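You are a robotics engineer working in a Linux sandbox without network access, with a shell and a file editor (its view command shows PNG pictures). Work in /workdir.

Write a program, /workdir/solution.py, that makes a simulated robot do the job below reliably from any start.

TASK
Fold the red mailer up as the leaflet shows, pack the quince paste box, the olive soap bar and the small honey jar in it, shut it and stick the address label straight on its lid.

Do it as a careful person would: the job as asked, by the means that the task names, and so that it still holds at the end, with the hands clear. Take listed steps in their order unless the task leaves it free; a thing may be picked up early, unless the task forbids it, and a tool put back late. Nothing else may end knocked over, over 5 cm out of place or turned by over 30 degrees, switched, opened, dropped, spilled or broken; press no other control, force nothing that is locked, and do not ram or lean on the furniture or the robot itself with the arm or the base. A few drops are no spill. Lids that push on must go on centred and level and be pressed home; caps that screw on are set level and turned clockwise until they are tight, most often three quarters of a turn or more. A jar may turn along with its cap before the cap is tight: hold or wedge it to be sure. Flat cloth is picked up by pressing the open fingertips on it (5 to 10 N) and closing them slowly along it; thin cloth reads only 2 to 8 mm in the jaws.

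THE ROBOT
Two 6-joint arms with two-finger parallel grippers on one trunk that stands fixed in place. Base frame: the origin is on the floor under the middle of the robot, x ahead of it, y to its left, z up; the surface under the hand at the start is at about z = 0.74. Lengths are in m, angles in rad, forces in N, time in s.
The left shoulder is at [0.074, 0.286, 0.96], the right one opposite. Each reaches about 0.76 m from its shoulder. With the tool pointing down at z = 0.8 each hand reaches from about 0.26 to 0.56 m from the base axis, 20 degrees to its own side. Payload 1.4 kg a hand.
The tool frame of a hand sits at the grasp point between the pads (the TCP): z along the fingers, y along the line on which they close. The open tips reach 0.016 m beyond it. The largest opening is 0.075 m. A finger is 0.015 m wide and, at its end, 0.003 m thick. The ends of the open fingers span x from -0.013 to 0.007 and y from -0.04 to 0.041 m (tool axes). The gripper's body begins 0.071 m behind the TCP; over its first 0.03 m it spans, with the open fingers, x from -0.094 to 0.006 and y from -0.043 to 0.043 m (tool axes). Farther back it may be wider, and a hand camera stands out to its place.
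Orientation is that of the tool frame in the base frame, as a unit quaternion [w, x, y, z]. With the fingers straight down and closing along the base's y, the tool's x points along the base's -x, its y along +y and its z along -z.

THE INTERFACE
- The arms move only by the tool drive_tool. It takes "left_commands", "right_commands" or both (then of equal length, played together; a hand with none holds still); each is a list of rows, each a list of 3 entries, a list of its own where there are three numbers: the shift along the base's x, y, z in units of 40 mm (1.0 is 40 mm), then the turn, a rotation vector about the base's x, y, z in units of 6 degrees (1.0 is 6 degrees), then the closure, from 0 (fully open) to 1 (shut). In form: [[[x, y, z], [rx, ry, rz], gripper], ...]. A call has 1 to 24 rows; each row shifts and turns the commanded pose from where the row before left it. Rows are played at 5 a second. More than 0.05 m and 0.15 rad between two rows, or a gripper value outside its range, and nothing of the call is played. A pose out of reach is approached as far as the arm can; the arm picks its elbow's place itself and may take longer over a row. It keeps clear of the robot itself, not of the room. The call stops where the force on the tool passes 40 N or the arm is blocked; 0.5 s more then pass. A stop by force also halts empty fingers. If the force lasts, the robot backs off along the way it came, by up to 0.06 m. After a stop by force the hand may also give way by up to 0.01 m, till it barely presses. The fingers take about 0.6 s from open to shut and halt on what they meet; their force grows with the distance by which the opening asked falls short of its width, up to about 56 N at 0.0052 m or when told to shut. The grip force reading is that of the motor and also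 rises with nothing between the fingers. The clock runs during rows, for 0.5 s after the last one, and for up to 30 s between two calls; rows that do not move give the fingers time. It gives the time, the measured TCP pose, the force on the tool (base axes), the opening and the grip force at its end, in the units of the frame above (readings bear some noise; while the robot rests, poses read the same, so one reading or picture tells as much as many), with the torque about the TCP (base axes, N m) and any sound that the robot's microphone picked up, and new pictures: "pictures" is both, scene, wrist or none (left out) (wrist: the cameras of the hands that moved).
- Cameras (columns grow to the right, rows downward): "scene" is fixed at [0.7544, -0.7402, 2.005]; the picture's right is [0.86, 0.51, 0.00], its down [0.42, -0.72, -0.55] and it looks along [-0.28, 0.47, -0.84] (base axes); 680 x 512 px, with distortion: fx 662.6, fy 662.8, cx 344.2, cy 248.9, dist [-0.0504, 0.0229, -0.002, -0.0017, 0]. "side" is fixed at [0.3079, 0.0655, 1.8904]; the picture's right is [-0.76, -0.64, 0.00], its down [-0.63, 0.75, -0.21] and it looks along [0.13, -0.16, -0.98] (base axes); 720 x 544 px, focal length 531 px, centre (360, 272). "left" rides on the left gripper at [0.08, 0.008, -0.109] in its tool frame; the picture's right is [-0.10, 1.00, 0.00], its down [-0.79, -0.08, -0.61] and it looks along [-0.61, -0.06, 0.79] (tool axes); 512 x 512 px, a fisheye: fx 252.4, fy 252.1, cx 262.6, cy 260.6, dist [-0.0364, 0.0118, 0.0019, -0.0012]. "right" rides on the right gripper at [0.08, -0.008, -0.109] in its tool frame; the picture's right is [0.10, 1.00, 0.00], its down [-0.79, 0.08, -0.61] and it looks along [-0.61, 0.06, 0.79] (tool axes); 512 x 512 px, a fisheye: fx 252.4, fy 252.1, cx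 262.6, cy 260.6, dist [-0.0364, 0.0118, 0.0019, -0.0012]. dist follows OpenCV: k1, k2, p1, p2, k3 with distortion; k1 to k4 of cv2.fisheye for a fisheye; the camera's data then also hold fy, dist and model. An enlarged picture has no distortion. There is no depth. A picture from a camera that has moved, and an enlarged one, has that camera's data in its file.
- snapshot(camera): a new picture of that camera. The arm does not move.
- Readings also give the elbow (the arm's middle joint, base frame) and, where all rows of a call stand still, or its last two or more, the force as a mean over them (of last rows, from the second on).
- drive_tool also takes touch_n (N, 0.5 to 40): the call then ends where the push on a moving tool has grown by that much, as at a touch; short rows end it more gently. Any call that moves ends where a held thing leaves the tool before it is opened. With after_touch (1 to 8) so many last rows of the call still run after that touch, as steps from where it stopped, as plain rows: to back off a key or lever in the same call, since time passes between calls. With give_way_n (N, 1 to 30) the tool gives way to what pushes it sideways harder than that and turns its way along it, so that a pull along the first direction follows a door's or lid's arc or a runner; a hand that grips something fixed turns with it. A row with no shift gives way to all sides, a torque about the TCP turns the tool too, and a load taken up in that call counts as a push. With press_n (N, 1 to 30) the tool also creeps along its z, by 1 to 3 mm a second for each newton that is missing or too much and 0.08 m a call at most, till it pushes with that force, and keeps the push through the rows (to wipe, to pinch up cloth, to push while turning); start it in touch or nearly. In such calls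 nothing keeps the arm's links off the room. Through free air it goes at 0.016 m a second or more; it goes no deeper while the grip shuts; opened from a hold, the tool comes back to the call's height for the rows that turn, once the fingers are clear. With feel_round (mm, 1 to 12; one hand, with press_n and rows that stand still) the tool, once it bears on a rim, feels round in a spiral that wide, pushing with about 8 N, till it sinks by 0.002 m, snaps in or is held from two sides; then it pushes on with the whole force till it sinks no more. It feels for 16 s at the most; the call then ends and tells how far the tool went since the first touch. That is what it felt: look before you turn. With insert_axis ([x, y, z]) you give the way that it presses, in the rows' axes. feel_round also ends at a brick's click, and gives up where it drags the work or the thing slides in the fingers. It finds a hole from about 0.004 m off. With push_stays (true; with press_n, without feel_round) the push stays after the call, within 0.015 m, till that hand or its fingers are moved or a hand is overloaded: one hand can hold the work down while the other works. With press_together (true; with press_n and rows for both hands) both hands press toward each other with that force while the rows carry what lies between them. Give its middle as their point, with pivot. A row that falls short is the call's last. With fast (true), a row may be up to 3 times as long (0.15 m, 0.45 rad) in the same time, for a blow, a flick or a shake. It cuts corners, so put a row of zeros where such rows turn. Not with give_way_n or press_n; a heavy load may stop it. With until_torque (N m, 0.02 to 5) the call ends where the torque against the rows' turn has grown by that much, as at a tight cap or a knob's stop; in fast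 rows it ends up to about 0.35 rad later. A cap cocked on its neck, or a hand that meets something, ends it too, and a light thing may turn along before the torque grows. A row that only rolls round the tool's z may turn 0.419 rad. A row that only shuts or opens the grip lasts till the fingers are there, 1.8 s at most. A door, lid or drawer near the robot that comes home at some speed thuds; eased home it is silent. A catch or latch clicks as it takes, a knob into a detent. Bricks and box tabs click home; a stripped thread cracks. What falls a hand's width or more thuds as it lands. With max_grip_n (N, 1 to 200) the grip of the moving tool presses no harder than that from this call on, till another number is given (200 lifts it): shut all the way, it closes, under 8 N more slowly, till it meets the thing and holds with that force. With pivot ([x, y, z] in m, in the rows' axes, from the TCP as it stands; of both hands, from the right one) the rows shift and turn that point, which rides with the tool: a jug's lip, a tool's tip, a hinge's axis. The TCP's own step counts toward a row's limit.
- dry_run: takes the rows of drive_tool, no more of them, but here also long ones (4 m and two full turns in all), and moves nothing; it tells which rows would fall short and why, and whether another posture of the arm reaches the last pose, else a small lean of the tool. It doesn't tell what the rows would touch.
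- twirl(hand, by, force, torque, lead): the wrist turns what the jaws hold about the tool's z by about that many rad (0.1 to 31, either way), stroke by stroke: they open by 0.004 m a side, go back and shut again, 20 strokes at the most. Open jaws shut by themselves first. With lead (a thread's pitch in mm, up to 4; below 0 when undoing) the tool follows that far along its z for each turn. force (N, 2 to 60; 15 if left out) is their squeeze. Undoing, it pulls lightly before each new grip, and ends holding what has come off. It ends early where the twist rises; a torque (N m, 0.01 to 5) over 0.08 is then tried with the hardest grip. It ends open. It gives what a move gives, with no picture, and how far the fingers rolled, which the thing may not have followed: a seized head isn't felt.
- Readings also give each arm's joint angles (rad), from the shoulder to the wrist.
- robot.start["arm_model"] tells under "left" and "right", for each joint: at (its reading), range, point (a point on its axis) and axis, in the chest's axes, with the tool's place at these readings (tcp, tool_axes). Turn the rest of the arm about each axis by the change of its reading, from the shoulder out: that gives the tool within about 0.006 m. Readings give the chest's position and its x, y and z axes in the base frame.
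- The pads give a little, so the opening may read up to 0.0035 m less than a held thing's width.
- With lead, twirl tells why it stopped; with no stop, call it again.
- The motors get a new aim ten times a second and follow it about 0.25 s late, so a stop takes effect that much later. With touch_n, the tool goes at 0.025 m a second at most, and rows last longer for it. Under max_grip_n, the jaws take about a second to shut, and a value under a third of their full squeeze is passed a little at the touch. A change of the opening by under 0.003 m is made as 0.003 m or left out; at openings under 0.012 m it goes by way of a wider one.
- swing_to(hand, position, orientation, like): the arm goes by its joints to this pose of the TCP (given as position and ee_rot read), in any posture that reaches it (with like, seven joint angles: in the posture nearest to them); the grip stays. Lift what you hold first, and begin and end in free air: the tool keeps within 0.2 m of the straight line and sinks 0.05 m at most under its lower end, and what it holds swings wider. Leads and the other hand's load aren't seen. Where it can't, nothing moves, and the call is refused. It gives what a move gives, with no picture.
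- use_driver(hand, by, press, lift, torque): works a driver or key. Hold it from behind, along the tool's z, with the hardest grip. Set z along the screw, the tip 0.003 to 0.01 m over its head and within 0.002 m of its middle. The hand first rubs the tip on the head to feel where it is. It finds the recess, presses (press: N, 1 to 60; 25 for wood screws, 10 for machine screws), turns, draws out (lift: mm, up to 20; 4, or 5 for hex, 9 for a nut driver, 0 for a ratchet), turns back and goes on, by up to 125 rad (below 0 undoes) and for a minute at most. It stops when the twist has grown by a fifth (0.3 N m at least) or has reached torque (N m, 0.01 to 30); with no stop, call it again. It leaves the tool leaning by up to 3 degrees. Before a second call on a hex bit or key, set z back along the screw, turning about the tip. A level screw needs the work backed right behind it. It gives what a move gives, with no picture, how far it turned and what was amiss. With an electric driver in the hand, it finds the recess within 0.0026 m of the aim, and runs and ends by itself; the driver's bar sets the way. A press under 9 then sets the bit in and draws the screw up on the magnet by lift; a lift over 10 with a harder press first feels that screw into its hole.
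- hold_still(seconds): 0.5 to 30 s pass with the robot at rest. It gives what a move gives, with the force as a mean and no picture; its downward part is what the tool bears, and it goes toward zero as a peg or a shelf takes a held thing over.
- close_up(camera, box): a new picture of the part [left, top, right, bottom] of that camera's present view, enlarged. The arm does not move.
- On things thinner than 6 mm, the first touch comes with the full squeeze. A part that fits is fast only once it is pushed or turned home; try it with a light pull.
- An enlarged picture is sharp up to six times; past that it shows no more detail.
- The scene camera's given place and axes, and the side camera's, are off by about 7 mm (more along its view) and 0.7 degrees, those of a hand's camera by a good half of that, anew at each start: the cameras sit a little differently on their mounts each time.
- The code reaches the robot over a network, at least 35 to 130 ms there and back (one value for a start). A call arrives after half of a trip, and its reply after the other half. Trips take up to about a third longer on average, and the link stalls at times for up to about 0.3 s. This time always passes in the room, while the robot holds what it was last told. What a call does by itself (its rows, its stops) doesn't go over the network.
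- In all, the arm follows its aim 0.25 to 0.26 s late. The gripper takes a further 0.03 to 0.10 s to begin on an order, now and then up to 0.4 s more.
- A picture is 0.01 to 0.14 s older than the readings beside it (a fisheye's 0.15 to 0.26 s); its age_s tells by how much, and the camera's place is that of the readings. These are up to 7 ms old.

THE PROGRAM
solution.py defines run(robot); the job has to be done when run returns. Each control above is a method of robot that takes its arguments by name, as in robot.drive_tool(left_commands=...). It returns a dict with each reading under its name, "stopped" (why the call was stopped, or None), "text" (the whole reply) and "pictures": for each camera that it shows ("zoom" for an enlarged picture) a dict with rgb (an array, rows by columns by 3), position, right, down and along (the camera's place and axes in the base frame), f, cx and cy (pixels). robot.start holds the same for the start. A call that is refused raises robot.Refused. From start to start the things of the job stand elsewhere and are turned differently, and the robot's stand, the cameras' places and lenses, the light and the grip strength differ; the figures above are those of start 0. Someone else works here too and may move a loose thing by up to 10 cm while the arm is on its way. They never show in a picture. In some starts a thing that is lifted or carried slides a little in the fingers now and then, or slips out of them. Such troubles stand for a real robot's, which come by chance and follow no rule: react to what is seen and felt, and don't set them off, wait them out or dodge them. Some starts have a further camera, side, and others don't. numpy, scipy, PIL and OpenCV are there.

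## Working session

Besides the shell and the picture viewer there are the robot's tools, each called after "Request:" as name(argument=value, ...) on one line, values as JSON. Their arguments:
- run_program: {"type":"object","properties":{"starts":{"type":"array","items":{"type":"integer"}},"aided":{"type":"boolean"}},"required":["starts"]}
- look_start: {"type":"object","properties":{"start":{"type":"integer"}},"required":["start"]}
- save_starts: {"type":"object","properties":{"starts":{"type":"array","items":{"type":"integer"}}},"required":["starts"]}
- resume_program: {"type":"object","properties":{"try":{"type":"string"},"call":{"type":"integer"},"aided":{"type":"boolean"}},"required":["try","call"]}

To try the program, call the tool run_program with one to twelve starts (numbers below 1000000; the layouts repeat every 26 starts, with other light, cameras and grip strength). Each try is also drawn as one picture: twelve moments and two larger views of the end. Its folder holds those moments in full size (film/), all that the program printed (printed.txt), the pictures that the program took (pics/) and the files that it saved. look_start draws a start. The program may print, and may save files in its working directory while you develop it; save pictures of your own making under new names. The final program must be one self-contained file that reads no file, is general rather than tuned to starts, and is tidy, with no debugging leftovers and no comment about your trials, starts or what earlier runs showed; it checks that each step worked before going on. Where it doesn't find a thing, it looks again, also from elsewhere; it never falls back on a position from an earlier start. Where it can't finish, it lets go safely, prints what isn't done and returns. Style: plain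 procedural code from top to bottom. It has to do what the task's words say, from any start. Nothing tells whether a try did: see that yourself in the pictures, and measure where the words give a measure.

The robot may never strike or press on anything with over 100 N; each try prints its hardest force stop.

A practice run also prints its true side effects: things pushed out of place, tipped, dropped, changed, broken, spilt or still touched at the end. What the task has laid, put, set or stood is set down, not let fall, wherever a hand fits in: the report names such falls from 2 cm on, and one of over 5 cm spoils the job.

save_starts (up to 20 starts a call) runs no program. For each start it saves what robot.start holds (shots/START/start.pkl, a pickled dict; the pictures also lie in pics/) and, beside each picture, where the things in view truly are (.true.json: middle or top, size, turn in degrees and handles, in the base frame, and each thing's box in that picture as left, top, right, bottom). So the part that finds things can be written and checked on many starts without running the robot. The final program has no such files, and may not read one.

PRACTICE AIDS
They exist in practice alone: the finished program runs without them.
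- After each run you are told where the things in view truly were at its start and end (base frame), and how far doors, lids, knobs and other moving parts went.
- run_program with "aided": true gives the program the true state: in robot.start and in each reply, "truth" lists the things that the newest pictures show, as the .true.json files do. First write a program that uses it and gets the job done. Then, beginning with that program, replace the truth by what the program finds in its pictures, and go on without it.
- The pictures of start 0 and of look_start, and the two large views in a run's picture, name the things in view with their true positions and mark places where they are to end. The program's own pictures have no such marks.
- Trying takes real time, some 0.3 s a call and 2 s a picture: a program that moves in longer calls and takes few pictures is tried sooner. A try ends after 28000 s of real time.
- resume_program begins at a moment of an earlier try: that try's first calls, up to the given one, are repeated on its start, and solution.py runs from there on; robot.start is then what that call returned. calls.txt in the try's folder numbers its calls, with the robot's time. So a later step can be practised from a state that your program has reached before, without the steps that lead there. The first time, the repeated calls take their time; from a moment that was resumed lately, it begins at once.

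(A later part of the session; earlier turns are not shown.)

```bash
cd /workdir; cat src/a_core.py
```

```text
import re

import cv2
import numpy as np
from scipy.ndimage import map_coordinates
from scipy.optimize import least_squares
from scipy.spatial.transform import Rotation

HANDS = ('left', 'right')
OTHER = dict(left='right', right='left')
OUT = dict(left=-1, right=1)
TABLE = 0.74
MM = 1e-3
X, Y, Z = np.eye(3)
S = {}


class Trouble(Exception):
    """The job cannot go on."""


class Balked(Exception):
    """A step did not go as planned and has to be begun again."""


# ---------------------------------------------------------------- geometry

def vec(*parts):
    return np.array(parts, float)


def unit(v):
    return np.asarray(v, float) / np.linalg.norm(v)


def cross(a, b):
    return np.stack([a[..., 1] * b[..., 2] - a[..., 2] * b[..., 1],
                     a[..., 2] * b[..., 0] - a[..., 0] * b[..., 2],
                     a[..., 0] * b[..., 1] - a[..., 1] * b[..., 0]], -1)


def turn(v):
    """Rotation matrix of a rotation vector."""
    return cv2.Rodrigues(np.asarray(v, float))[0]


def turn_of(R):
    return Rotation.from_matrix(R).as_rotvec()


def about(axis, degrees):
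    return turn(np.asarray(axis, float) * np.radians(degrees))


def nearest_rotation(M):
    u, _, vt = np.linalg.svd(M)
    return u @ vt


def wrap(degrees, period=360.0):
    return (degrees + period / 2) % period - period / 2


def heading(degrees):
    return vec(np.cos(np.radians(degrees)), np.sin(np.radians(degrees)))


def bearing(v):
    return np.degrees(np.arctan2(v[1], v[0]))


def tool_axes(along, closing):
    """Tool orientation with the fingers along one direction, closing along another."""
    z = unit(along)
    y = unit(closing - z * (z @ closing))
    return np.column_stack([cross(y, z), y, z])


def down(yaw=0.0, lean=0.0, roll=0.0):
    """Fingers down, the back of the hand toward yaw; lean swings the tips that way, roll to its left."""
    return about(Z, yaw) @ about(X, roll) @ about(Y, -lean) @ np.diag([-1.0, 1.0, -1.0])


# ---------------------------------------------------------------- arm model

JOINTS = [0, 1, 3, 4, 5, 6]
STIFFNESS = vec(80, 80, 80, 10, 10, 10)
BACKLASH = vec(2.1, 1.4, 0.8, 1.6, 2.1, 4.1) * 1e-3
SAG = vec(0, 3.5, 0, 9.0, 9.0, 0) * 1e-3
# A joint trails its order by its friction and is off it by a bias; both grow with the torque of the hand's weight.
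FRICTION = np.array([(5.5, 2, 9, 15.5, 12.5, 14.5), (0, 5.8, 3, 0, 12, 0)]) * 1e-3
BIAS = np.array([(1, 5.5, -4.3, 1.5, 0.5, 0), (0, -2.2, 0, 0, -9, 0)]) * 1e-3
# An arm's errors are its joints' offsets, its foot's turn and shift, and its camera's shift and turn.
USUAL_ERRORS = np.r_[np.zeros(6), 0, -0.02, 0, 0, 0, -0.003, np.zeros(6)]
ERROR_SPREAD = np.repeat([0.008, 0.04, 0.009, 0.006, 0.004, 0.005], 3)


def new_arm(start, hand):
    model, chest = start['arm_model'][hand], np.array(start['chest position'])
    axes = np.array(model['axis'])[JOINTS]
    low, high = np.array(model['range'])[JOINTS].T
    arm = dict(hand=hand, at=np.array(model['at'])[JOINTS], low=low, high=high,
               points=np.array(model['point'])[JOINTS] + chest,
               axes=axes / np.linalg.norm(axes, axis=1)[:, None],
               tcp=np.array(model['tcp']) + chest, R=nearest_rotation(np.array(model['tool_axes']).T),
               errors=USUAL_ERRORS, way=np.zeros(6), trim=np.zeros(6), grip=0.0, push=np.zeros(3), twist=np.zeros(3))
    arm['aim'] = np.array(start[hand + '_joint angles'])[JOINTS]
    arm['sent'] = arm['aim'].copy()
    arm['goal'] = true_chain(arm, arm['aim'])[:2]
    return arm


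def chain(arm, q):
    """Tool pose, joint points and joint axes of the ideal arm."""
    R, t = np.eye(3), np.zeros(3)
    points, axes = np.empty((6, 3)), np.empty((6, 3))
    for i in range(6):
        points[i], axes[i] = R @ arm['points'][i] + t, R @ arm['axes'][i]
        R = R @ turn(arm['axes'][i] * (q[i] - arm['at'][i]))
        t = points[i] - R @ arm['points'][i]
    return R @ arm['tcp'] + t, R @ arm['R'], points, axes


def weight_torques(p, R, points, axes):
    return (axes * cross(p + R @ vec(-0.044, 0, -0.1) - points, -9.0 * Z)).sum(1)


def true_chain(arm, q, way=None, errors=None):
    """The same for the real arm, with its joint offsets, backlash, sag and mounting error."""
    errors = arm['errors'] if errors is None else errors
    way = arm['way'] if way is None else way
    p, R, points, axes = chain(arm, q + errors[:6] - BACKLASH * way + SAG * weight_torques(*chain(arm, q)))
    B, foot = turn(errors[6:9]), arm['points'][0]
    shift = foot + errors[9:12] - B @ foot
    return B @ p + shift, B @ R, points @ B.T + shift, axes @ B.T


def solve_joints(arm, p, R, seed=None):
    """Joint readings at which the real tool has this pose, and by how far it is missed."""
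    q = (arm['aim'] if seed is None else seed).copy()
    for _ in range(30):
        at, axes_now, points, axes = true_chain(arm, q)
        miss = np.r_[p - at, 0.1 * turn_of(R @ axes_now.T)]
        if np.linalg.norm(miss) < 1e-4:
            break
        J = np.vstack([cross(axes, at - points).T, 0.1 * axes.T])
        free = np.ones(6, bool)
        for _ in range(2):
            step = free * (J.T @ np.linalg.solve((J * free) @ J.T + 2e-5 * np.eye(6), miss))
            free &= ~(((q <= arm['low'] + 0.0301) & (step < 0)) | ((q >= arm['high'] - 0.0301) & (step > 0)))
        moved = np.clip(q + step * min(1.0, 0.4 / (np.abs(step).max() + 1e-9)), arm['low'] + 0.03, arm['high'] - 0.03)
        if np.abs(moved - q).max() < 1e-4:
            break
        q = moved
    return q, np.linalg.norm(miss)


def joints(hand):
    return np.array(S['reading'][hand + '_joint angles'])[JOINTS]


def pose(hand):
    """Where the tool really is."""
    return true_chain(S[hand], joints(hand))[:2]


def aimed(hand):
    """Where the tool was last told to be."""
    return S[hand]['goal']


def width(hand):
    return S['reading'][hand + '_gripper_width']


def force(hand):
    return np.array(S['reading'].get(hand + '_mean force', S['reading'][hand + '_ft_force']))


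# ---------------------------------------------------------------- moving

TIP = vec(-0.002, 0, 0.014)
EYE = vec(0.08, 0, -0.109)


def order(arm, goal, push, twist):
    """Motor order that brings the tool to a pose against the joints' friction and adds a push and twist there."""
    q = solve_joints(arm, *goal)[0]
    way = np.clip(arm['way'] + (q - arm['aim']) / 0.004, -1, 1)
    arm['trim'] = arm['trim'] * np.exp(-np.abs(q - arm['aim']) / 0.1 - np.abs(way - arm['way']))
    q = q + BACKLASH * (way - arm['way'])
    arm.update(aim=q, way=way, goal=goal, push=push, twist=twist)
    p, R, points, axes = true_chain(arm, q)
    load = weight_torques(p, R, points, axes)
    lag = way * (FRICTION[0] + FRICTION[1] * np.abs(load)) + BIAS[0] + BIAS[1] * load
    wanted = q + lag + arm['trim'] + (cross(axes, p - points) @ push + axes @ twist) / STIFFNESS
    return np.clip(wanted, arm['low'] + 0.002, arm['high'] - 0.002)


def send(orders, grips, carrying=False, **options):
    """Plays joint orders of one or both arms as rows of drive_tool."""
    aims, rows = {hand: [] for hand in orders}, {hand: [] for hand in orders}
    for i in range(len(next(iter(orders.values())))):
        parts = 1
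        for hand in orders:
            p0, R0 = chain(S[hand], S[hand]['sent'])[:2]
            p1, R1 = chain(S[hand], orders[hand][i])[:2]
            size = max(np.linalg.norm(p1 - p0) / 0.046, np.linalg.norm(turn_of(R1 @ R0.T)) / 0.14)
            parts = max(parts, int(np.ceil(size)))
        for hand in orders:
            p0, R0 = chain(S[hand], S[hand]['sent'])[:2]
            for q in np.linspace(S[hand]['sent'], orders[hand][i], parts + 1)[1:]:
                p1, R1 = chain(S[hand], q)[:2]
                aims[hand].append(q)
                rows[hand].append([((p1 - p0) / 0.04).tolist(), (np.degrees(turn_of(R1 @ R0.T)) / 6).tolist(),
                                   float(np.clip(grips[hand][i], 0, 1))])
                p0, R0 = p1, R1
            S[hand]['sent'], S[hand]['grip'] = orders[hand][i], grips[hand][i]
    count = len(next(iter(rows.values())))
    for i in range(0, count, 24):
        extra = {key: value for key, value in options.items() if key != 'pictures' or i + 24 >= count}
        S['reading'] = S['robot'].drive_tool(**{hand + '_commands': rows[hand][i:i + 24] for hand in rows}, **extra)
        stop = S['reading']['stopped'] or ''
        short = [hand for hand in orders if hand + ' hand out of reach' in S['reading']['text']]
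        if 'left the tool' in stop and not carrying:
            row = re.search(r'row (\d+)', stop)
            done = min(i + (int(row[1]) if row else 24), count - 1)
            orders = {hand: aims[hand][done:] if hand in aims else [S[hand]['sent']] * (count - done) for hand in HANDS}
            grips = {hand: [r[2] for r in rows[hand][done:]] if hand in rows else [S[hand]['grip']] * (count - done)
                     for hand in HANDS}
            for hand in HANDS:
                take_up_pose(hand)
            return send(orders, grips, **options)
        if stop or short:
            for hand in HANDS if stop else short:
                take_up_pose(hand)
                S[hand].update(aim=joints(hand), goal=pose(hand), way=np.zeros(6), trim=np.zeros(6), push=0 * Z, twist=0 * Z)
            raise Balked('the arm was held up')


def take_up_pose(hand):
    """After a stop or a row that fell short: makes the measured pose the commanded one, so that this is known again."""
    now, S[hand]['sent'] = S['reading'], joints(hand)
    try:
        S['reading'] = S['robot'].swing_to(hand=hand, position=now[hand + '_position'], orientation=now[hand + '_ee_rot'],
                                           like=now[hand + '_joint angles'])
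    except S['robot'].Refused:
        pass


def way_point(p=None, R=None, grip=None, push=None, at=TIP, twist=None):
    """Brings the point at (tool axes) to p and pushes with it; what is left out stays as it is."""
    return dict(p=p, R=R, grip=grip, push=push, at=at, twist=twist)


def follow(paths, speed=0.12, rest=1, late=False, **options):
    """Moves one or both tools in step through their way points, in straight lines."""
    orders, grips = {hand: [] for hand in paths}, {hand: [] for hand in paths}
    for i in range(max(len(path) for path in paths.values())):
        legs, count = {}, 1
        for hand, path in paths.items():
            if i >= len(path):
                continue
            arm, at = S[hand], path[i]['at']
            p, R = arm['goal']
            a = dict(p=p + R @ at, R=R, grip=(grips[hand] or [arm['grip']])[-1], push=arm['push'], twist=arm['twist'])
            b = {**a, **{key: value for key, value in path[i].items() if value is not None}}
            if path[i]['push'] is not None and path[i]['twist'] is None:
                b['twist'] = cross(b['R'] @ at, b['push'])
            legs[hand] = a, b, turn_of(b['R'] @ R.T)
            size = max(np.linalg.norm(b['p'] - a['p']), 0.25 * np.linalg.norm(legs[hand][2]))
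            count = max(count, int(np.ceil(max(size / (0.2 * speed), np.linalg.norm(b['push'] - a['push']) / 6) - 0.01)))
        for t in np.arange(1, count + 1) / count:
            for hand in paths:
                if hand not in legs:
                    orders[hand].append((orders[hand] or [S[hand]['sent']])[-1])
                    grips[hand].append((grips[hand] or [S[hand]['grip']])[-1])
                    continue
                a, b, spin = legs[hand]
                now = {key: a[key] + t * (b[key] - a[key]) for key in ('p', 'grip', 'push', 'twist')}
                R = turn(t * spin) @ a['R']
                orders[hand].append(order(S[hand], (now['p'] - R @ b['at'], R), now['push'], now['twist']))
                grips[hand].append(now['grip'])
    for hand in paths:
        orders[hand] += orders[hand][-1:] * rest
        grips[hand] += grips[hand][-1:] * rest
        if late:
            grips[hand] = [S[hand]['grip']] + grips[hand][:-2] + grips[hand][-1:]
    return send(orders, grips, **options)


def move(hand, p=None, R=None, grip=None, push=None, at=TIP, **options):
    return follow({hand: [way_point(p, R, grip, push, at)]}, **options)


def settle(*hands, within=0.001, tries=3):
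    """Takes out what friction has left of the error, in free air."""
    for _ in range(tries):
        orders = {}
        for hand in hands:
            arm = S[hand]
            if np.linalg.norm(pose(hand)[0] - aimed(hand)[0]) < within:
                continue
            error = arm['aim'] - joints(hand)
            back = (np.abs(error) > 0.0025) & (error * arm['way'] < 0)
            arm['trim'] = np.where(back, 0.0, arm['trim'] + error * (error * arm['way'] >= 0))
            arm['way'] = np.where(back, np.sign(error), arm['way'])
            arm['trim'] -= back * 0.002 * arm['way']
            arm['aim'] = solve_joints(arm, *arm['goal'])[0]
            orders[hand] = [order(arm, arm['goal'], arm['push'], arm['twist'])] * 2
        if not orders:
            return
        send(orders, {hand: [S[hand]['grip']] * 2 for hand in orders})


def tip(hand, at=TIP):
    p, R = pose(hand)
    return p + R @ at


def closure(opening):
    return 1 - opening / 75.0


def corner(lean):
    """The lowest point of the fingertips when the hand leans by so much."""
    return vec(np.interp(lean, [-4, 4], [-0.009, 0.006]), 0, 0.014)


def azimuth(hand, p):
    return bearing(p - S[hand]['points'][0])


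def distance(hand, p):
    return np.linalg.norm((p - S[hand]['points'][0])[:2])


def reach(hand, p, R, at=TIP, slack=0.001):
    """Joint readings for this pose, or None."""
    seed = vec(np.radians(azimuth(hand, p)) * S[hand]['axes'][0][2], 0.5, 1.4, 1.2, 1.57, 0)
    q, miss = solve_joints(S[hand], p - R @ at, R, seed)
    return q if miss < slack else None


def margin(hand, p, R, at=TIP):
    """Degrees that the tightest joint has left in this pose; below 0 where the arm cannot or may not go there."""
    q = reach(hand, p, R, at)
    camera = p + R @ (vec(0.08, 0, -0.115) - at)
    if q is None or (camera[0] < 0.207 and camera[2] < 0.94):
        return -1.0
    return np.degrees(np.minimum(q - S[hand]['low'], S[hand]['high'] - q).min())


def balls(hand, q):
    """Hand and forearm as spheres: centres and radii."""
    p, R, points, _ = true_chain(S[hand], q)
    on_tool = np.array([(-44, 0, -90), (-25, 0, -40), (-2, 0, 6), (80, 0, -115), (-64, 65, -45), (-64, -65, -45)]) * MM
    centres = np.vstack([p + on_tool @ R.T, points[3:], np.linspace(points[3], points[2], 6)[1:]])
    return centres, vec(30, 18, 5, 28, 10, 10, 62, 47, 50, 30, 30, 30, 30, 45) * MM


def clearance(hand, q, other=None):
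    """Gap between the two arms."""
    a, radii_a = balls(hand, q)
    b, radii_b = balls(OTHER[hand], S[OTHER[hand]]['aim'] if other is None else other)
    return (np.linalg.norm(a[:, None] - b, axis=2) - radii_a[:, None] - radii_b).min()


def route(hand, point):
    """Way points to a way point, with the wrist turning the way that its joints allow."""
    arm, at = S[hand], point['at']
    q = reach(hand, point['p'], point['R'], at, 0.02)
    if q is None:
        raise Balked('a pose is out of reach')
    p, R = aimed(hand)
    p = p + R @ at
    count = int(np.abs(q - arm['aim']).max() / 0.4) + 1
    return [way_point(p + t * (point['p'] - p), true_chain(arm, arm['aim'] + t * (q - arm['aim']))[1] if t < 1 else point['R'],
                      point['grip'], 0 * Z, at) for t in np.arange(1, count + 1) / count]


def go_to(points, rest=0, **options):
    """Moves one or both hands through free air."""
    follow({hand: route(hand, point) for hand, point in points.items()}, speed=0.22, rest=rest, **options)


def travel(hand, p, R, grip=None, at=TIP, **options):
    go_to({hand: way_point(p, R, grip, at=at)}, **options)


def stow(*hands):
    go_to({hand: way_point(vec(0.33, -0.3 * OUT[hand], 0.92), down(0)) for hand in hands})
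```

```bash
cd /workdir; cat src/b_vision.py
```

```text
# ---------------------------------------------------------------- the mailer's shape
# The mailer's frame has x to its right and y toward its lid. Its state is x, y, yaw and the angle of every crease.

def both_sides(half):
    return half + [(-x, y) for x, y in half[::-1]]


def panel_table():
    """For each panel its parent, a point of its crease, the way out from there and its outline (mm, lying flat)."""
    table = {'base': ('base', (0, 0), (0, 1), both_sides([(98.3, -61.5), (98.3, 61.5)])),
             'front': ('base', (0, -61.5), (0, -1), both_sides([(95.3, -124.4), (95.3, -61.5)])),
             'back': ('base', (0, 61.5), (0, 1), both_sides([(95.3, 61.5), (95.3, 124.6)])),
             'lid': ('back', (0, 124.6), (0, 1), both_sides([(87.3, 124.6), (87.3, 244.3)])),
             'tuck': ('lid', (0, 244.3), (0, 1), both_sides([(82, 244.3), (82, 280), (76.1, 294.1), (62, 300)]))}
    ear = [(95.3, 66), (147.5, 66), (151.5, 70), (151.5, 106.5), (127.6, 119.7), (95.3, 122)]
    wing = [(87.3, 127), (96, 128.8), (116, 142.7), (130, 160.3), (140.3, 177.5), (140.3, 218.2), (87.3, 237)]
    parts = {'front ear': ('front', 95.3, [(x, -y) for x, y in ear]), 'back ear': ('back', 95.3, ear),
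             'wing': ('lid', 87.3, wing),
             'outer': ('base', 98.3, [(98.3, -62.4), (161.3, -62.4), (161.3, 62.4), (98.3, 62.4)]),
             'top': ('outer', 161.3, [(161.3, -58.4), (168, -58.4), (168, 58.4), (161.3, 58.4)]),
             'inner': ('top', 168, [(168, -58.4), (228.3, -55), (228.3, 55), (168, 58.4)])}
    for side, sign in OUT.items():
        for name, (parent, crease, outline) in parts.items():
            table[f'{side} {name}'] = (f'{side} {parent}' if parent in parts else parent, (sign * crease, 0), (sign, 0),
                                       [(sign * x, y) for x, y in outline])
    return table


def along_outline(outline, step, inset=0.0):
    """Points along a convex outline, and the outward normal at each."""
    points, normals = [], []
    for a, b in zip(outline, np.roll(outline, -1, 0)):
        length = np.linalg.norm(b - a)
        normal = cross(unit(b - a), Z)
        for s in np.arange(inset, length - inset, step):
            points.append(a + s * (b - a) / length)
            normals.append(normal * np.sign(normal @ (a - outline.mean(0))))
    return np.array(points).reshape(-1, 3), np.array(normals).reshape(-1, 3)


def within(panel, points):
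    """How far flat points lie inside a panel."""
    corners, normals = SIDES[panel]
    return ((corners * normals).sum(1) - points @ normals.T).min(-1)


def edge_table():
    """Points on the panels' edges: their panel, place, outward normal, and whether the card is cut there."""
    parts = [along_outline(outline, 0.006, 0.004) for outline in OUTLINE]
    owner = np.concatenate([[i] * len(part[0]) for i, part in enumerate(parts)])
    points, normals = (np.vstack(column) for column in zip(*parts))
    cut = np.all([within(i, points + 0.0007 * normals) < 0 for i in range(len(NAMES))], 0)
    x, y = np.abs(points[:, 0]) / MM, points[:, 1] / MM
    plain = ~((x > 225) & (np.abs(np.abs(y) - 32.5) < 13)) & ~((x < 13) & (y < -120))
    return owner[plain], points[plain], normals[plain], cut[plain]


PANELS = panel_table()
NAMES = list(PANELS)
SLOT = {name: 2 + i for i, name in enumerate(NAMES) if i}
PARENT = [NAMES.index(panel[0]) for panel in PANELS.values()]
CREASE = [vec(*panel[1], 1.5) * MM for panel in PANELS.values()]
CREASE_AXIS = [cross(vec(*panel[2], 0), Z) for panel in PANELS.values()]
OUTLINE = [np.array([(x, y, 1.5) for x, y in panel[3]]) * MM for panel in PANELS.values()]
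SIDES = [along_outline(outline, 1.0) for outline in OUTLINE]
RIM = [along_outline(outline, 0.03)[0] for outline in OUTLINE]
EDGES = edge_table()


def panel_frames(state):
    R, t = [about(Z, state[2])], [vec(state[0], state[1], TABLE)]
    for i in range(1, len(NAMES)):
        fold = about(CREASE_AXIS[i], state[2 + i])
        t.append(t[PARENT[i]] + R[PARENT[i]] @ (CREASE[i] - fold @ CREASE[i]))
        R.append(R[PARENT[i]] @ fold)
    return np.array(R), np.array(t)


def mailer_outlines(state):
    return [rim @ R.T + t for rim, R, t in zip(RIM, *panel_frames(state))]


# ---------------------------------------------------------------- pictures

def project(view, points):
    """Pixels at which a view shows points of the base frame."""
    x, y, z = np.moveaxis((points - view['p']) @ view['R'], -1, 0)
    k = view['dist']
    if view['fisheye']:
        r = np.hypot(x, y) + 1e-12
        t = np.minimum(np.arctan2(r, z), 1.5)
        scale = t * (1 + t ** 2 * (k[0] + t ** 2 * (k[1] + t ** 2 * (k[2] + t ** 2 * k[3])))) / r
        a, b = x * scale, y * scale
    else:
        a, b = x / np.maximum(z, 0.05), y / np.maximum(z, 0.05)
        r2 = np.minimum(a * a + b * b, 1.5)
        scale = 1 + r2 * (k[0] + r2 * (k[1] + r2 * k[4]))
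        a, b = (a * scale + 2 * k[2] * a * b + k[3] * (r2 + 2 * a * a),
                b * scale + k[2] * (r2 + 2 * b * b) + 2 * k[3] * a * b)
    return np.stack([view['f'] * a + view['cx'], view['fy'] * b + view['cy']], -1)


def sample(image, pixels, outside=0.0):
    return map_coordinates(image, [pixels[..., 1], pixels[..., 0]], order=1, cval=outside)


def new_view(picture):
    """A picture with its camera, and what in it is red card and what may hide the card."""
    rgb = cv2.GaussianBlur(picture['rgb'].astype('f4'), (0, 0), 0.6)
    light = rgb.mean(-1)
    red = (rgb[..., 0] - 2 * rgb[..., 1] + rgb[..., 2]) / (3 * light + 30)
    grey = np.ptp(rgb, axis=-1) < 0.33 * rgb.max(-1) + 3
    card = np.where(grey, -0.15, np.clip((red - 0.21) / 0.08, -1, 1)).astype('f4')
    return dict(rgb=rgb, red=red, hand=(grey & (light < 100)).astype('f4'), card=card,
                p=np.array(picture['position']), R=nearest_rotation(np.array([picture[k] for k in ('right', 'down', 'along')]).T),
                f=picture['f'], fy=picture.get('fy', picture['f']), cx=picture['cx'], cy=picture['cy'],
                dist=picture.get('dist', np.zeros(5)), fisheye=picture.get('model') == 'fisheye')


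def camera_pose(view, errors):
    """Where a hand camera really was, given the errors of its arm and of its mount."""
    p, R = true_chain(S[view['arm']], view['q'], view['way'], errors)[:2]
    return p + R @ (view['mount'][0] + errors[12:15]), R @ turn(errors[15:18]) @ view['mount'][1]


def photograph(camera):
    view = new_view(S['robot'].snapshot(camera=camera)['pictures'][camera])
    if camera in HANDS:
        p, R = chain(S[camera], joints(camera))[:2]
        view.update(arm=camera, q=joints(camera), way=S[camera]['way'].copy(), mount=(R.T @ (view['p'] - p), R.T @ view['R']))
        view['p'], view['R'] = camera_pose(view, S[camera]['errors'])
    return view


def cover(view, outlines, layer):
    """Sum of a layer of the picture over what the outlines cover."""
    pixels = np.round(project(view, np.vstack(outlines)) * 16).astype(np.int32)
    mask = np.zeros(layer.shape, np.uint8)
    for polygon in np.split(pixels, np.cumsum([len(outline) for outline in outlines])[:-1]):
        cv2.fillPoly(mask, [polygon], 1, shift=4)
    return cv2.mean(layer, mask)[0] * cv2.countNonZero(mask)


def climb(score, start, steps, rounds=4):
    """Pattern search for the best score; the steps halve each round."""
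    best, value = np.array(start, float), score(np.array(start, float))
    for size in 0.5 ** np.arange(rounds):
        for _ in range(12):
            before = value
            for step in np.diag(steps)[np.nonzero(steps)] * size:
                for trial in best + step, best - step:
                    new = score(trial)
                    if new > value:
                        best, value = trial, new
                        break
            if value == before:
                break
    return best, value


def outline_score(views):
    return lambda state: sum(cover(view, mailer_outlines(state), view['card']) for view in views)


def strikes(eye, points, frames, skip):
    """The least share of the way from the eye to each point at which the line of sight meets a panel."""
    least = np.full(len(points), np.inf)
    for i, (R, t) in enumerate(zip(*frames)):
        start, ray = (eye - t) @ R, (points - eye) @ R
        for level in 0.0003, 0.0027:
            share = (level - start[2]) / (ray[:, 2] + 1e-12)
            met = (within(i, start + share[:, None] * ray) > 0) & (share > 0) & (skip != i)
            least = np.where(met, np.minimum(least, share), least)
    return least


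def seen_edges(view, frames):
    """Points where this view has to show red card ending: their panel, place and the way out of the red."""
    owner, points, normals, cut = EDGES
    R, t = frames[0][owner], frames[1][owner]
    points, normals = np.einsum('nij,nj->ni', R, points) + t, np.einsum('nij,nj->ni', R, normals)
    ray = points - view['p']
    pixel = np.linalg.norm(ray, axis=1, keepdims=True) / view['f']
    ray = ray / (pixel * view['f'])
    facing = -(ray * R[:, :, 2]).sum(1, keepdims=True)
    out = cross(cross(normals, R[:, :, 2]), ray)
    out *= np.sign((out * normals).sum(1, keepdims=True)) / np.linalg.norm(out, axis=1, keepdims=True)
    points = points + 0.0015 * np.where(cut[:, None], np.sign(facing) * R[:, :, 2], out)
    free = np.isinf(strikes(view['p'], points + 2 * pixel * out, frames, owner))
    rim = cut & (-(ray * normals).sum(1) * 0.003 > 1.1 * pixel[:, 0])
    rim &= strikes(view['p'], points + 0.7 * pixel * out, frames, owner) > 0.995
    keep = (free | rim) & (np.abs(facing[:, 0]) > 0.12)
    return owner[keep], points[keep], out[keep]


def find_edges(view, layer, points, out, span):
    """Looks across predicted edges for the drop of a layer: offsets in pixels, their gradients, and what was found."""
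    at = project(view, points)
    slopes = np.stack([project(view, points + 1e-4 * axis) - at for axis in np.eye(3)], -1) / 1e-4
    tangent = np.einsum('nij,nj->ni', slopes, cross(out, points - view['p']))
    normal = tangent[:, ::-1] * (1, -1) / np.linalg.norm(tangent, axis=1, keepdims=True)
    normal *= np.sign(np.einsum('ni,nij,nj->n', normal, slopes, out))[:, None]
    steps = np.arange(-span - 2.5, span + 2.6, 0.5)
    line = at[:, None] + steps[:, None] * normal[:, None]
    level, hidden = sample(layer, line), sample(view['hand'], line, 1.0)
    drop = (level[:, 2:-6] - level[:, 6:-2]) * (level[:, 2:-6] > 0.2)
    merit = np.minimum(drop, 0.25) * np.exp(-0.5 * (steps[4:-4] / span) ** 2) + 0.3 * drop
    i, k = np.arange(len(at)), 1 + merit[:, 1:-1].argmax(1)
    for _ in range(2):
        k = np.clip(k + (drop[i, k + 1] > drop[i, k]) - (drop[i, k - 1] > drop[i, k]).astype(int), 1, drop.shape[1] - 2)
    before, peak, after = drop[i, k - 1], drop[i, k], drop[i, k + 1]
    offset = steps[k + 4] + np.clip(0.25 * (before - after) / np.minimum(before - 2 * peak + after, -1e-6), -0.5, 0.5)
    shown = sample(view['hand'], at[:, None] + vec(-1.5, 2.5)[:, None] * normal[:, None], 1.0).max(1) < 0.5
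    return offset, np.einsum('ni,nij->nj', normal, slopes), (peak > 0.05) & (hidden[i, k + 8] < 0.5), shown


def fit_mailer(views, state, spread, spans=(8, 5, 3, 2, 2), slack=(0.001, 0.005)):
    """Fits the mailer's state, and the cameras' poses within their slack, to the edges of the red card."""
    spread = np.r_[spread, np.tile(np.repeat(slack, 3), len(views))]
    change, size = np.zeros(len(spread)), len(state)
    for span in spans:
        now = state + change[:size]
        frames = R, t = panel_frames(now)
        rows, offsets, found, shown, owners, moved = [], [], [], [], [], []
        for n, view in enumerate(views):
            own = slice(size + 6 * n, size + 6 * n + 6)
            view = {**view, 'p': view['p'] + change[own][:3], 'R': turn(change[own][3:]) @ view['R']}
            owner, points, out = seen_edges(view, frames)
            offset, slope, good, clear = find_edges(view, view['red'], points, out, span)
            J = np.zeros((len(points), len(spread)))
            J[:, :2], J[:, 2] = slope[:, :2], np.radians(cross(points - t[0], slope)[:, 2])
            J[:, own] = -np.hstack([slope, cross(points - view['p'], slope)])
            carrier = owner.copy()
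            for i in range(len(NAMES) - 1, 0, -1):
                J[:, 2 + i] = (carrier == i) * np.radians(cross(points - R[i] @ CREASE[i] - t[i], slope) @ R[i] @ CREASE_AXIS[i])
                carrier[carrier == i] = PARENT[i]
            for store, item in zip((rows, offsets, found, shown, owners, moved), (J, offset, good, clear, owner, view)):
                store.append(item)
        J, offset, found, shown, owner = (np.concatenate(part) for part in (rows, offsets, found, shown, owners))
        J, scale, step = J * spread, max(0.6, span / 4), np.zeros(len(spread))
        for _ in range(5):
            weight = 0.25 * found / (scale ** 2 + (offset - J @ step) ** 2)
            information = J.T @ (J * weight[:, None]) + np.eye(len(spread))
            step = np.linalg.solve(information, J.T @ (weight * offset) - change / (spread + 1e-12))
        change += step * spread
    fits = found & (np.abs(offset - J @ step) < 1.2)
    return dict(state=state + change[:size], views=moved, fitting=int(fits.sum()), share=fits.sum() / max(1, (fits | shown).sum()),
                doubt=np.linalg.inv(information) * np.outer(spread, spread),
                panels={name: (int(fits[owner == i].sum()), int((fits | shown)[owner == i].sum())) for i, name in enumerate(NAMES)})


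def search_blank(views):
    """The flat blank's state from its outline, wherever on the table it lies."""
    score, flat = outline_score(views), np.zeros(len(NAMES) - 1)
    places = [vec(x, y) for x in np.arange(0.26, 0.7, 0.07) for y in np.arange(-0.35, 0.4, 0.07)]
    blot = lambda c: [vec(*c, TABLE) + 0.13 * vec(*heading(a), 0) for a in range(0, 360, 30)]
    middle = max(places, key=lambda c: sum(cover(view, [np.array(blot(c))], view['card']) for view in views))
    steps = np.r_[0.03, 0.03, 8, flat]
    starts = [climb(score, np.r_[middle - 0.055 * heading(yaw + 90), yaw, flat], steps, 1) for yaw in range(0, 360, 20)]
    starts.sort(key=lambda start: -start[1])
    return max((climb(score, start[0], steps / 2) for start in starts[:3]), key=lambda result: result[1])[0]


# ---------------------------------------------------------------- finding the goods and the label
# A thing's place is x, y and the bearing of its long side. A tint is log(red / green) and log(green / blue), less the table's.

QUINCE, SOAP, JAR, LABEL = 'quince paste box', 'olive soap bar', 'small honey jar', 'address label'
THINGS = {QUINCE: dict(hand='left', size=(70, 45), levels=(0, 6, 12, 18), tint=(0.08, 0.26)),
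          SOAP: dict(hand='left', size=(65, 42), levels=(0, 6, 12, 18), tint=(-0.35, 0.02)),
          JAR: dict(hand='right', size=(41, 41), levels=(32, 38), tint=(-0.12, 0.26)),
          LABEL: dict(hand='right', size=(85, 60), levels=(75,), tint=(-0.3, -0.35))}
TINTS = [(0, 0), (0.7, -0.25), (-0.3, -0.35)]


def oblong(length, breadth):
    corners = np.array([(1, 1, 0), (0, 1, 0), (-1, 1, 0), (-1, 0, 0), (-1, -1, 0), (0, -1, 0), (1, -1, 0), (1, 0, 0)])
    return corners * vec(length, breadth, 0) / 2


def circle(radius):
    return np.array([radius * vec(*heading(a), 0) for a in range(0, 360, 20)])


def footprint(name, place, grown=0.0):
    length, breadth = (np.array(THINGS[name]['size']) + 2 * grown) * MM
    outline = circle(length / 2) if name == JAR else oblong(length, breadth)
    return outline @ about(Z, place[2]).T + vec(place[0], place[1], TABLE)


def likeness(view, name, near):
    """For each pixel how much it looks like this thing, from -1 to 1; print on it is filled in."""
    logs = np.log(view['rgb'] + 6)
    tint, light = logs[..., :2] - logs[..., 1:], view['rgb'].mean(-1)
    ground = np.stack(np.meshgrid(np.arange(0.34, 0.68, 0.015), np.arange(-0.5, 0.5, 0.015), TABLE), -1).reshape(-1, 3)
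    pixels = project(view, ground[np.argsort(np.linalg.norm(ground - near, axis=1))])
    pixels = pixels[sample(view['card'], pixels) < -0.9][:400]
    if len(pixels) < 20:
        return -np.ones_like(light)
    tint = tint - [np.median(sample(tint[..., i], pixels)) for i in (0, 1)]
    own = THINGS[name]['tint']
    others = np.min([np.linalg.norm(tint - other, axis=-1) for other in TINTS if other != own], 0)
    layer = np.clip((others - np.linalg.norm(tint - own, axis=-1)) / 0.12, -1, 1)
    if name == LABEL:
        layer = np.minimum(layer, np.clip((light / np.median(sample(light, pixels)) - 1.1) / 0.4, -1, 1))
    size = 2 * int(0.005 * view['f'] / np.linalg.norm(near - view['p'])) + 1
    return cv2.morphologyEx(layer.astype('f4'), cv2.MORPH_CLOSE, cv2.getStructuringElement(cv2.MORPH_ELLIPSE, (size, size)))


def seek(view, name, near, radius, floor=0.0):
    """The place of a thing within a radius of a point, or None if this view does not show it there."""
    levels = (np.array(THINGS[name]['levels']) + floor) * MM
    near = vec(near[0], near[1], TABLE + levels[-1])
    layer = likeness(view, name, near)
    steps = np.arange(-radius - 0.06, radius + 0.06, 0.004)
    grid = near + np.stack(np.meshgrid(steps, steps, 0), -1)[:, :, 0]
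    plan = sample(layer, project(view, grid), -1.0)
    size = THINGS[name]['size'][1] // 10 * 2 + 1
    contrast = cv2.blur(plan, (size, size)) - cv2.blur(plan, (3 * size, 3 * size))
    contrast[(np.linalg.norm(grid - near, axis=-1) > radius) | (grid[..., 0] > 0.76) | (grid[..., 0] < 0.17)] = -9
    solid = lambda place, grown=0.0: [footprint(name, place, grown) + level * Z for level in levels]
    score, ones = lambda place: cover(view, solid(place), layer), np.ones_like(layer)
    for _ in range(3):
        peak = grid[np.unravel_index(contrast.argmax(), contrast.shape)]
        starts = [vec(*peak[:2], yaw) for yaw in ((0,) if name == JAR else (0, 45, 90, 135))]
        place, value = max((climb(score, start, vec(0.006, 0.006, 12 * (name != JAR)), 5) for start in starts),
                           key=lambda result: result[1])
        area, wide = cover(view, solid(place), ones), solid(place, 14)
        around = (cover(view, wide, layer) - value) / max(1, cover(view, wide, ones) - area)
        if area > 80 and value > 0.55 * area and around < -0.25:
            return vec(*place[:2], wrap(place[2], 180))
        contrast[np.linalg.norm(grid - peak, axis=-1) < 0.04] = -9
    return None
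```

```bash
cd /workdir; cat src/c_flat.py src/h_run.py
```

```text
# ---------------------------------------------------------------- learning the arms' errors from the flat blank

MIDDLE = vec(0, 55, 0)
JOINT_NOISE = vec(1, 1, 1, 2.5, 2.5, 2.5) * 1e-3


def box_frame(x, y, yaw):
    return about(Z, yaw), vec(x, y, TABLE)


def spot(x, y, z=0.0):
    """A point of the mailer's frame (mm) in the base frame."""
    B, origin = box_frame(*S['mailer'][:3])
    return origin + B @ vec(x, y, z) * MM


def way(x, y, z=0.0):
    return about(Z, S['mailer'][2]) @ vec(x, y, z)


def held(yaw=0.0, lean=0.0, roll=0.0):
    return down(S['mailer'][2] + yaw, lean, roll)


def gaze(target, R, far):
    """The way point from which the hand's camera sees a target from so far, clear of the fingers."""
    return way_point(target - R @ (far * unit(vec(-0.15, 0, 1)) + EYE - TIP), R, 0)


def viewpoints(hand, target, count):
    """Safe poses from which the hand sees the target, as unlike each other as can be, in a short order."""
    points, angles = [], []
    for yaw in azimuth(hand, target) + vec(-80, -40, 0, 40, 80):
        for lean, roll, far in [(l, r, f) for l in (0, 20, 40) for r in (-40, 0, 40) for f in (0.28, 0.36)]:
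            point = gaze(target, down(yaw, lean, roll), far)
            if point['p'][2] > 0.87 and 0.25 < point['p'][0] < 0.58 and margin(hand, point['p'], point['R']) > 10:
                q = reach(hand, point['p'], point['R'])
                if clearance(hand, q) > 0.08:
                    points.append(point)
                    angles.append(q)
    if len(points) < count:
        raise Trouble('the blank cannot be seen from enough sides')
    gaps = np.linalg.norm(np.array(angles)[:, None] - angles, axis=2)
    chosen = [gaps.sum(1).argmin()]
    while len(chosen) < count:
        chosen.append(gaps[chosen].min(0).argmax())
    tour = chosen[:1]
    while len(tour) < count:
        tour.append(min(set(chosen) - set(tour), key=lambda i: gaps[tour[-1], i]))
    return [points[i] for i in tour]


def sighting(view):
    """Where a hand's camera stood relative to the flat blank, or None if it did not see it well."""
    steps = np.r_[0.02, 0.02, 4, np.zeros(len(NAMES) - 1)]
    state = climb(outline_score([view]), S['mailer'], steps)[0]
    fit = fit_mailer([view], state, 0 * state, (14, 9, 5, 3, 2, 2), (0.02, 0.1))
    if fit['fitting'] < 110 or fit['share'] < 0.75:
        return None
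    B, origin = box_frame(*state[:3])
    real = fit['views'][0]
    points, axes = chain(S[view['arm']], view['q'])[2:]
    sway = np.vstack([cross(axes, view['p'] - points).T, axes.T]) * JOINT_NOISE
    doubt = fit['doubt'][-6:, -6:] + sway @ sway.T + np.diag([0.0004] * 3 + [0.001] * 3) ** 2
    return dict({key: view[key] for key in ('arm', 'q', 'way', 'mount')}, p=B.T @ (real['p'] - origin), R=B.T @ real['R'],
                weight=np.linalg.inv(np.linalg.cholesky(doubt)))


def fit_errors(rounds):
    """Fits both arms' errors and the blank's place in each round of sightings. Returns the misfit of the last round."""
    def misfits(v):
        parts = []
        for sightings, place in zip(rounds, v[36:].reshape(-1, 3)):
            B, origin = box_frame(*place)
            for seen in sightings:
                p, R = camera_pose(seen, v[18 * HANDS.index(seen['arm']):][:18])
                parts.append(seen['weight'] @ np.r_[p - origin - B @ seen['p'], turn_of(R @ (B @ seen['R']).T)])
        return np.r_[(v[:36] - np.tile(USUAL_ERRORS, 2)) / np.tile(ERROR_SPREAD, 2), np.ravel(parts)]

    start = np.r_[S['left']['errors'], S['right']['errors'], np.ravel(S['places'] + [S['mailer'][:3]])]
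    scale = np.r_[ERROR_SPREAD, ERROR_SPREAD, [0.01, 0.01, 1] * len(rounds)]
    result = least_squares(misfits, start, x_scale=scale, max_nfev=8)
    result = least_squares(misfits, result.x, x_scale=scale, loss='soft_l1', f_scale=2.5, max_nfev=8)
    return result.x, np.sqrt((result.fun[-6 * len(rounds[-1]):].reshape(-1, 6) ** 2).mean(1))


def stand_by(*hands):
    go_to({hand: way_point(vec(0.27, -0.42 * OUT[hand], 0.97), down(-30 * OUT[hand]), 0) for hand in hands})


def find_blank():
    """Looks for the flat blank with one camera after another."""
    for camera in 'scene', 'left', 'right':
        if camera in HANDS:
            go_to({camera: gaze(vec(0.43, -0.05 * OUT[camera], TABLE), down(40 * OUT[camera], 25), 0.45)}, rest=2)
        view = photograph(camera)
        if camera in HANDS:
            stand_by(camera)
        state = search_blank([view])
        fit = fit_mailer([view], state, 0 * state, (12, 8, 5, 3, 2, 2), (0.02, 0.05))
        if fit['fitting'] > 100 and fit['share'] > 0.7:
            S['mailer'] = state
            return
    raise Trouble('the flat mailer is not found')


def calibrate(count):
    """Photographs the flat blank from many poses of both hands, and learns from that where the hands really are."""
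    for _ in range(3):
        stand_by(*HANDS)
        find_blank()
        sightings = []
        for hand in HANDS:
            for point in viewpoints(hand, spot(*MIDDLE), count):
                go_to({hand: point}, rest=2)
                sightings.append(sighting(photograph(hand)))
            stand_by(hand)
        sightings = [seen for seen in sightings if seen]
        if min(sum(seen['arm'] == hand for seen in sightings) for hand in HANDS) < count - 2:
            continue
        fitted, misfit = fit_errors(S['rounds'] + [sightings])
        if (misfit > 2.5).sum() > 1:
            continue
        S['rounds'].append(sightings)
        S['places'] = list(fitted[36:].reshape(-1, 3))
        S['mailer'][:3] = fitted[-3:]
        for hand, errors in zip(HANDS, fitted[:36].reshape(2, 18)):
            S[hand]['errors'] = errors
            S[hand]['goal'] = true_chain(S[hand], S[hand]['aim'])[:2]
        return
    raise Trouble('the arms could not be calibrated on the blank')


def begin(robot):
    S.clear()
    S.update(robot=robot, reading=robot.start, rounds=[], places=[], things={}, holder=None, carried=None, locked=[], packed=[], stuck=None, spin=0.0)
    for hand in HANDS:
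        S[hand] = new_arm(robot.start, hand)


# ---------------------------------------------------------------- the job

def clear_the_table():
    if not S['rounds']:
        calibrate(9)
    for name in THINGS:
        find(name)
        stand_by(THINGS[name]['hand'])
    plan_stages()
    for name in GOODS:
        persist(f'the {name} stays in the way', lambda: not in_the_way(name, S['things'][name]), park, name)
        stow(THINGS[name]['hand'])
    observe()


def raise_walls():
    if angle('back') < 8:
        persist('the blank does not come to lie ready', blank_ready, move_blank, tries=16)
    persist('the back wall does not stand', lambda: angle('back') > 80, raise_back_wall, creases=('back', 'lid'))
    persist('the front wall does not stand', lambda: angle('front') > 80, raise_front_wall, creases=('front',))


def turn_in_ears():
    persist('the mailer does not turn round', lambda: lies_at('ears'), carry, 'ears')
    for hand in HANDS:
        persist(f'the {hand} flap does not come off the table', lambda: angle(hand + ' inner') > 7, bend_inner_wall, hand,
                creases=(hand + ' inner',))
    for hand in 'right', 'left':
        persist(f'the {hand} ears do not stay in', lambda: ears_in(hand), fold_ears, hand,
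                creases=(hand + ' front ear', hand + ' back ear'))


def lock_sides():
    for hand, stage in ('left', 'wall'), ('right', 'shut'):
        persist(f'the {hand} wall does not lock', lambda: hand in S['locked'], fold_side, hand,
                creases=(hand + ' outer', hand + ' top', hand + ' inner'), tries=2)
        persist('the box does not come to its place', lambda: lies_at(stage), carry, stage)


def pack_goods():
    for name in GOODS:
        persist(f'the {name} is not in the box', lambda: name in S['packed'], pack, name, tries=10)


def shut_box():
    persist('the box does not come to its place', lambda: gape() < 70 or lies_at('shut'), carry, 'shut')
    for hand in HANDS:
        persist(f'the {hand} wing does not stay bent', lambda: angle(hand + ' wing') > 55, crease_wing, hand, creases=(hand + ' wing',))
    persist('the tuck flap does not stay bent', lambda: angle('tuck') > 45, crease_tuck, creases=('tuck', 'lid'))
    persist('the wings do not go in', lambda: gape() < 62, enter_wings, creases=('lid', 'left wing', 'right wing'))
    persist('the lid does not shut', lambda: gape() < 5, shut_lid, creases=('tuck', 'lid'))


def stick_label():
    persist('the label is not on the lid', lambda: S['stuck'] is not None, put_label_on, tries=7)
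    if abs(wrap(S['stuck'][2] - S['mailer'][2] - 90, 180)) > 8:
        raise Trouble('the label is not straight')


def carry_out(stage):
    """Does a stage of the job; held up between two steps, it takes the hands away and goes on."""
    for _ in range(3):
        try:
            return stage()
        except Balked:
            back_off()
    raise Trouble('the arms are held up again and again')


def give_up():
    """Leaves nothing in the hands, and the hands clear of the work."""
    try:
        if S['carried'] == LABEL:
            point = S['taken'][0]
            go_to({'right': {**point, 'p': point['p'] + 0.08 * Z}})
            follow({'right': [point, way_point(grip=closure(20))]}, speed=0.05, rest=3)
            S['carried'] = None
        back_off()
    except (Trouble, Balked, S['robot'].Refused):
        print('The hands could not be taken away.')


def run(robot):
    begin(robot)
    to_do = {clear_the_table: 'making room', raise_walls: 'the front and back walls', turn_in_ears: 'the ears',
             lock_sides: 'the side walls', pack_goods: 'packing', shut_box: 'shutting the lid', stick_label: 'the label'}
    try:
        for stage in list(to_do):
            carry_out(stage)
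            del to_do[stage]
    except (Trouble, robot.Refused) as trouble:
        give_up()
        print(f'Stopped, as {trouble}. Not done: {", ".join(to_do.values())}.')
        return
    print('The mailer is folded, packed, shut and labelled.')
```

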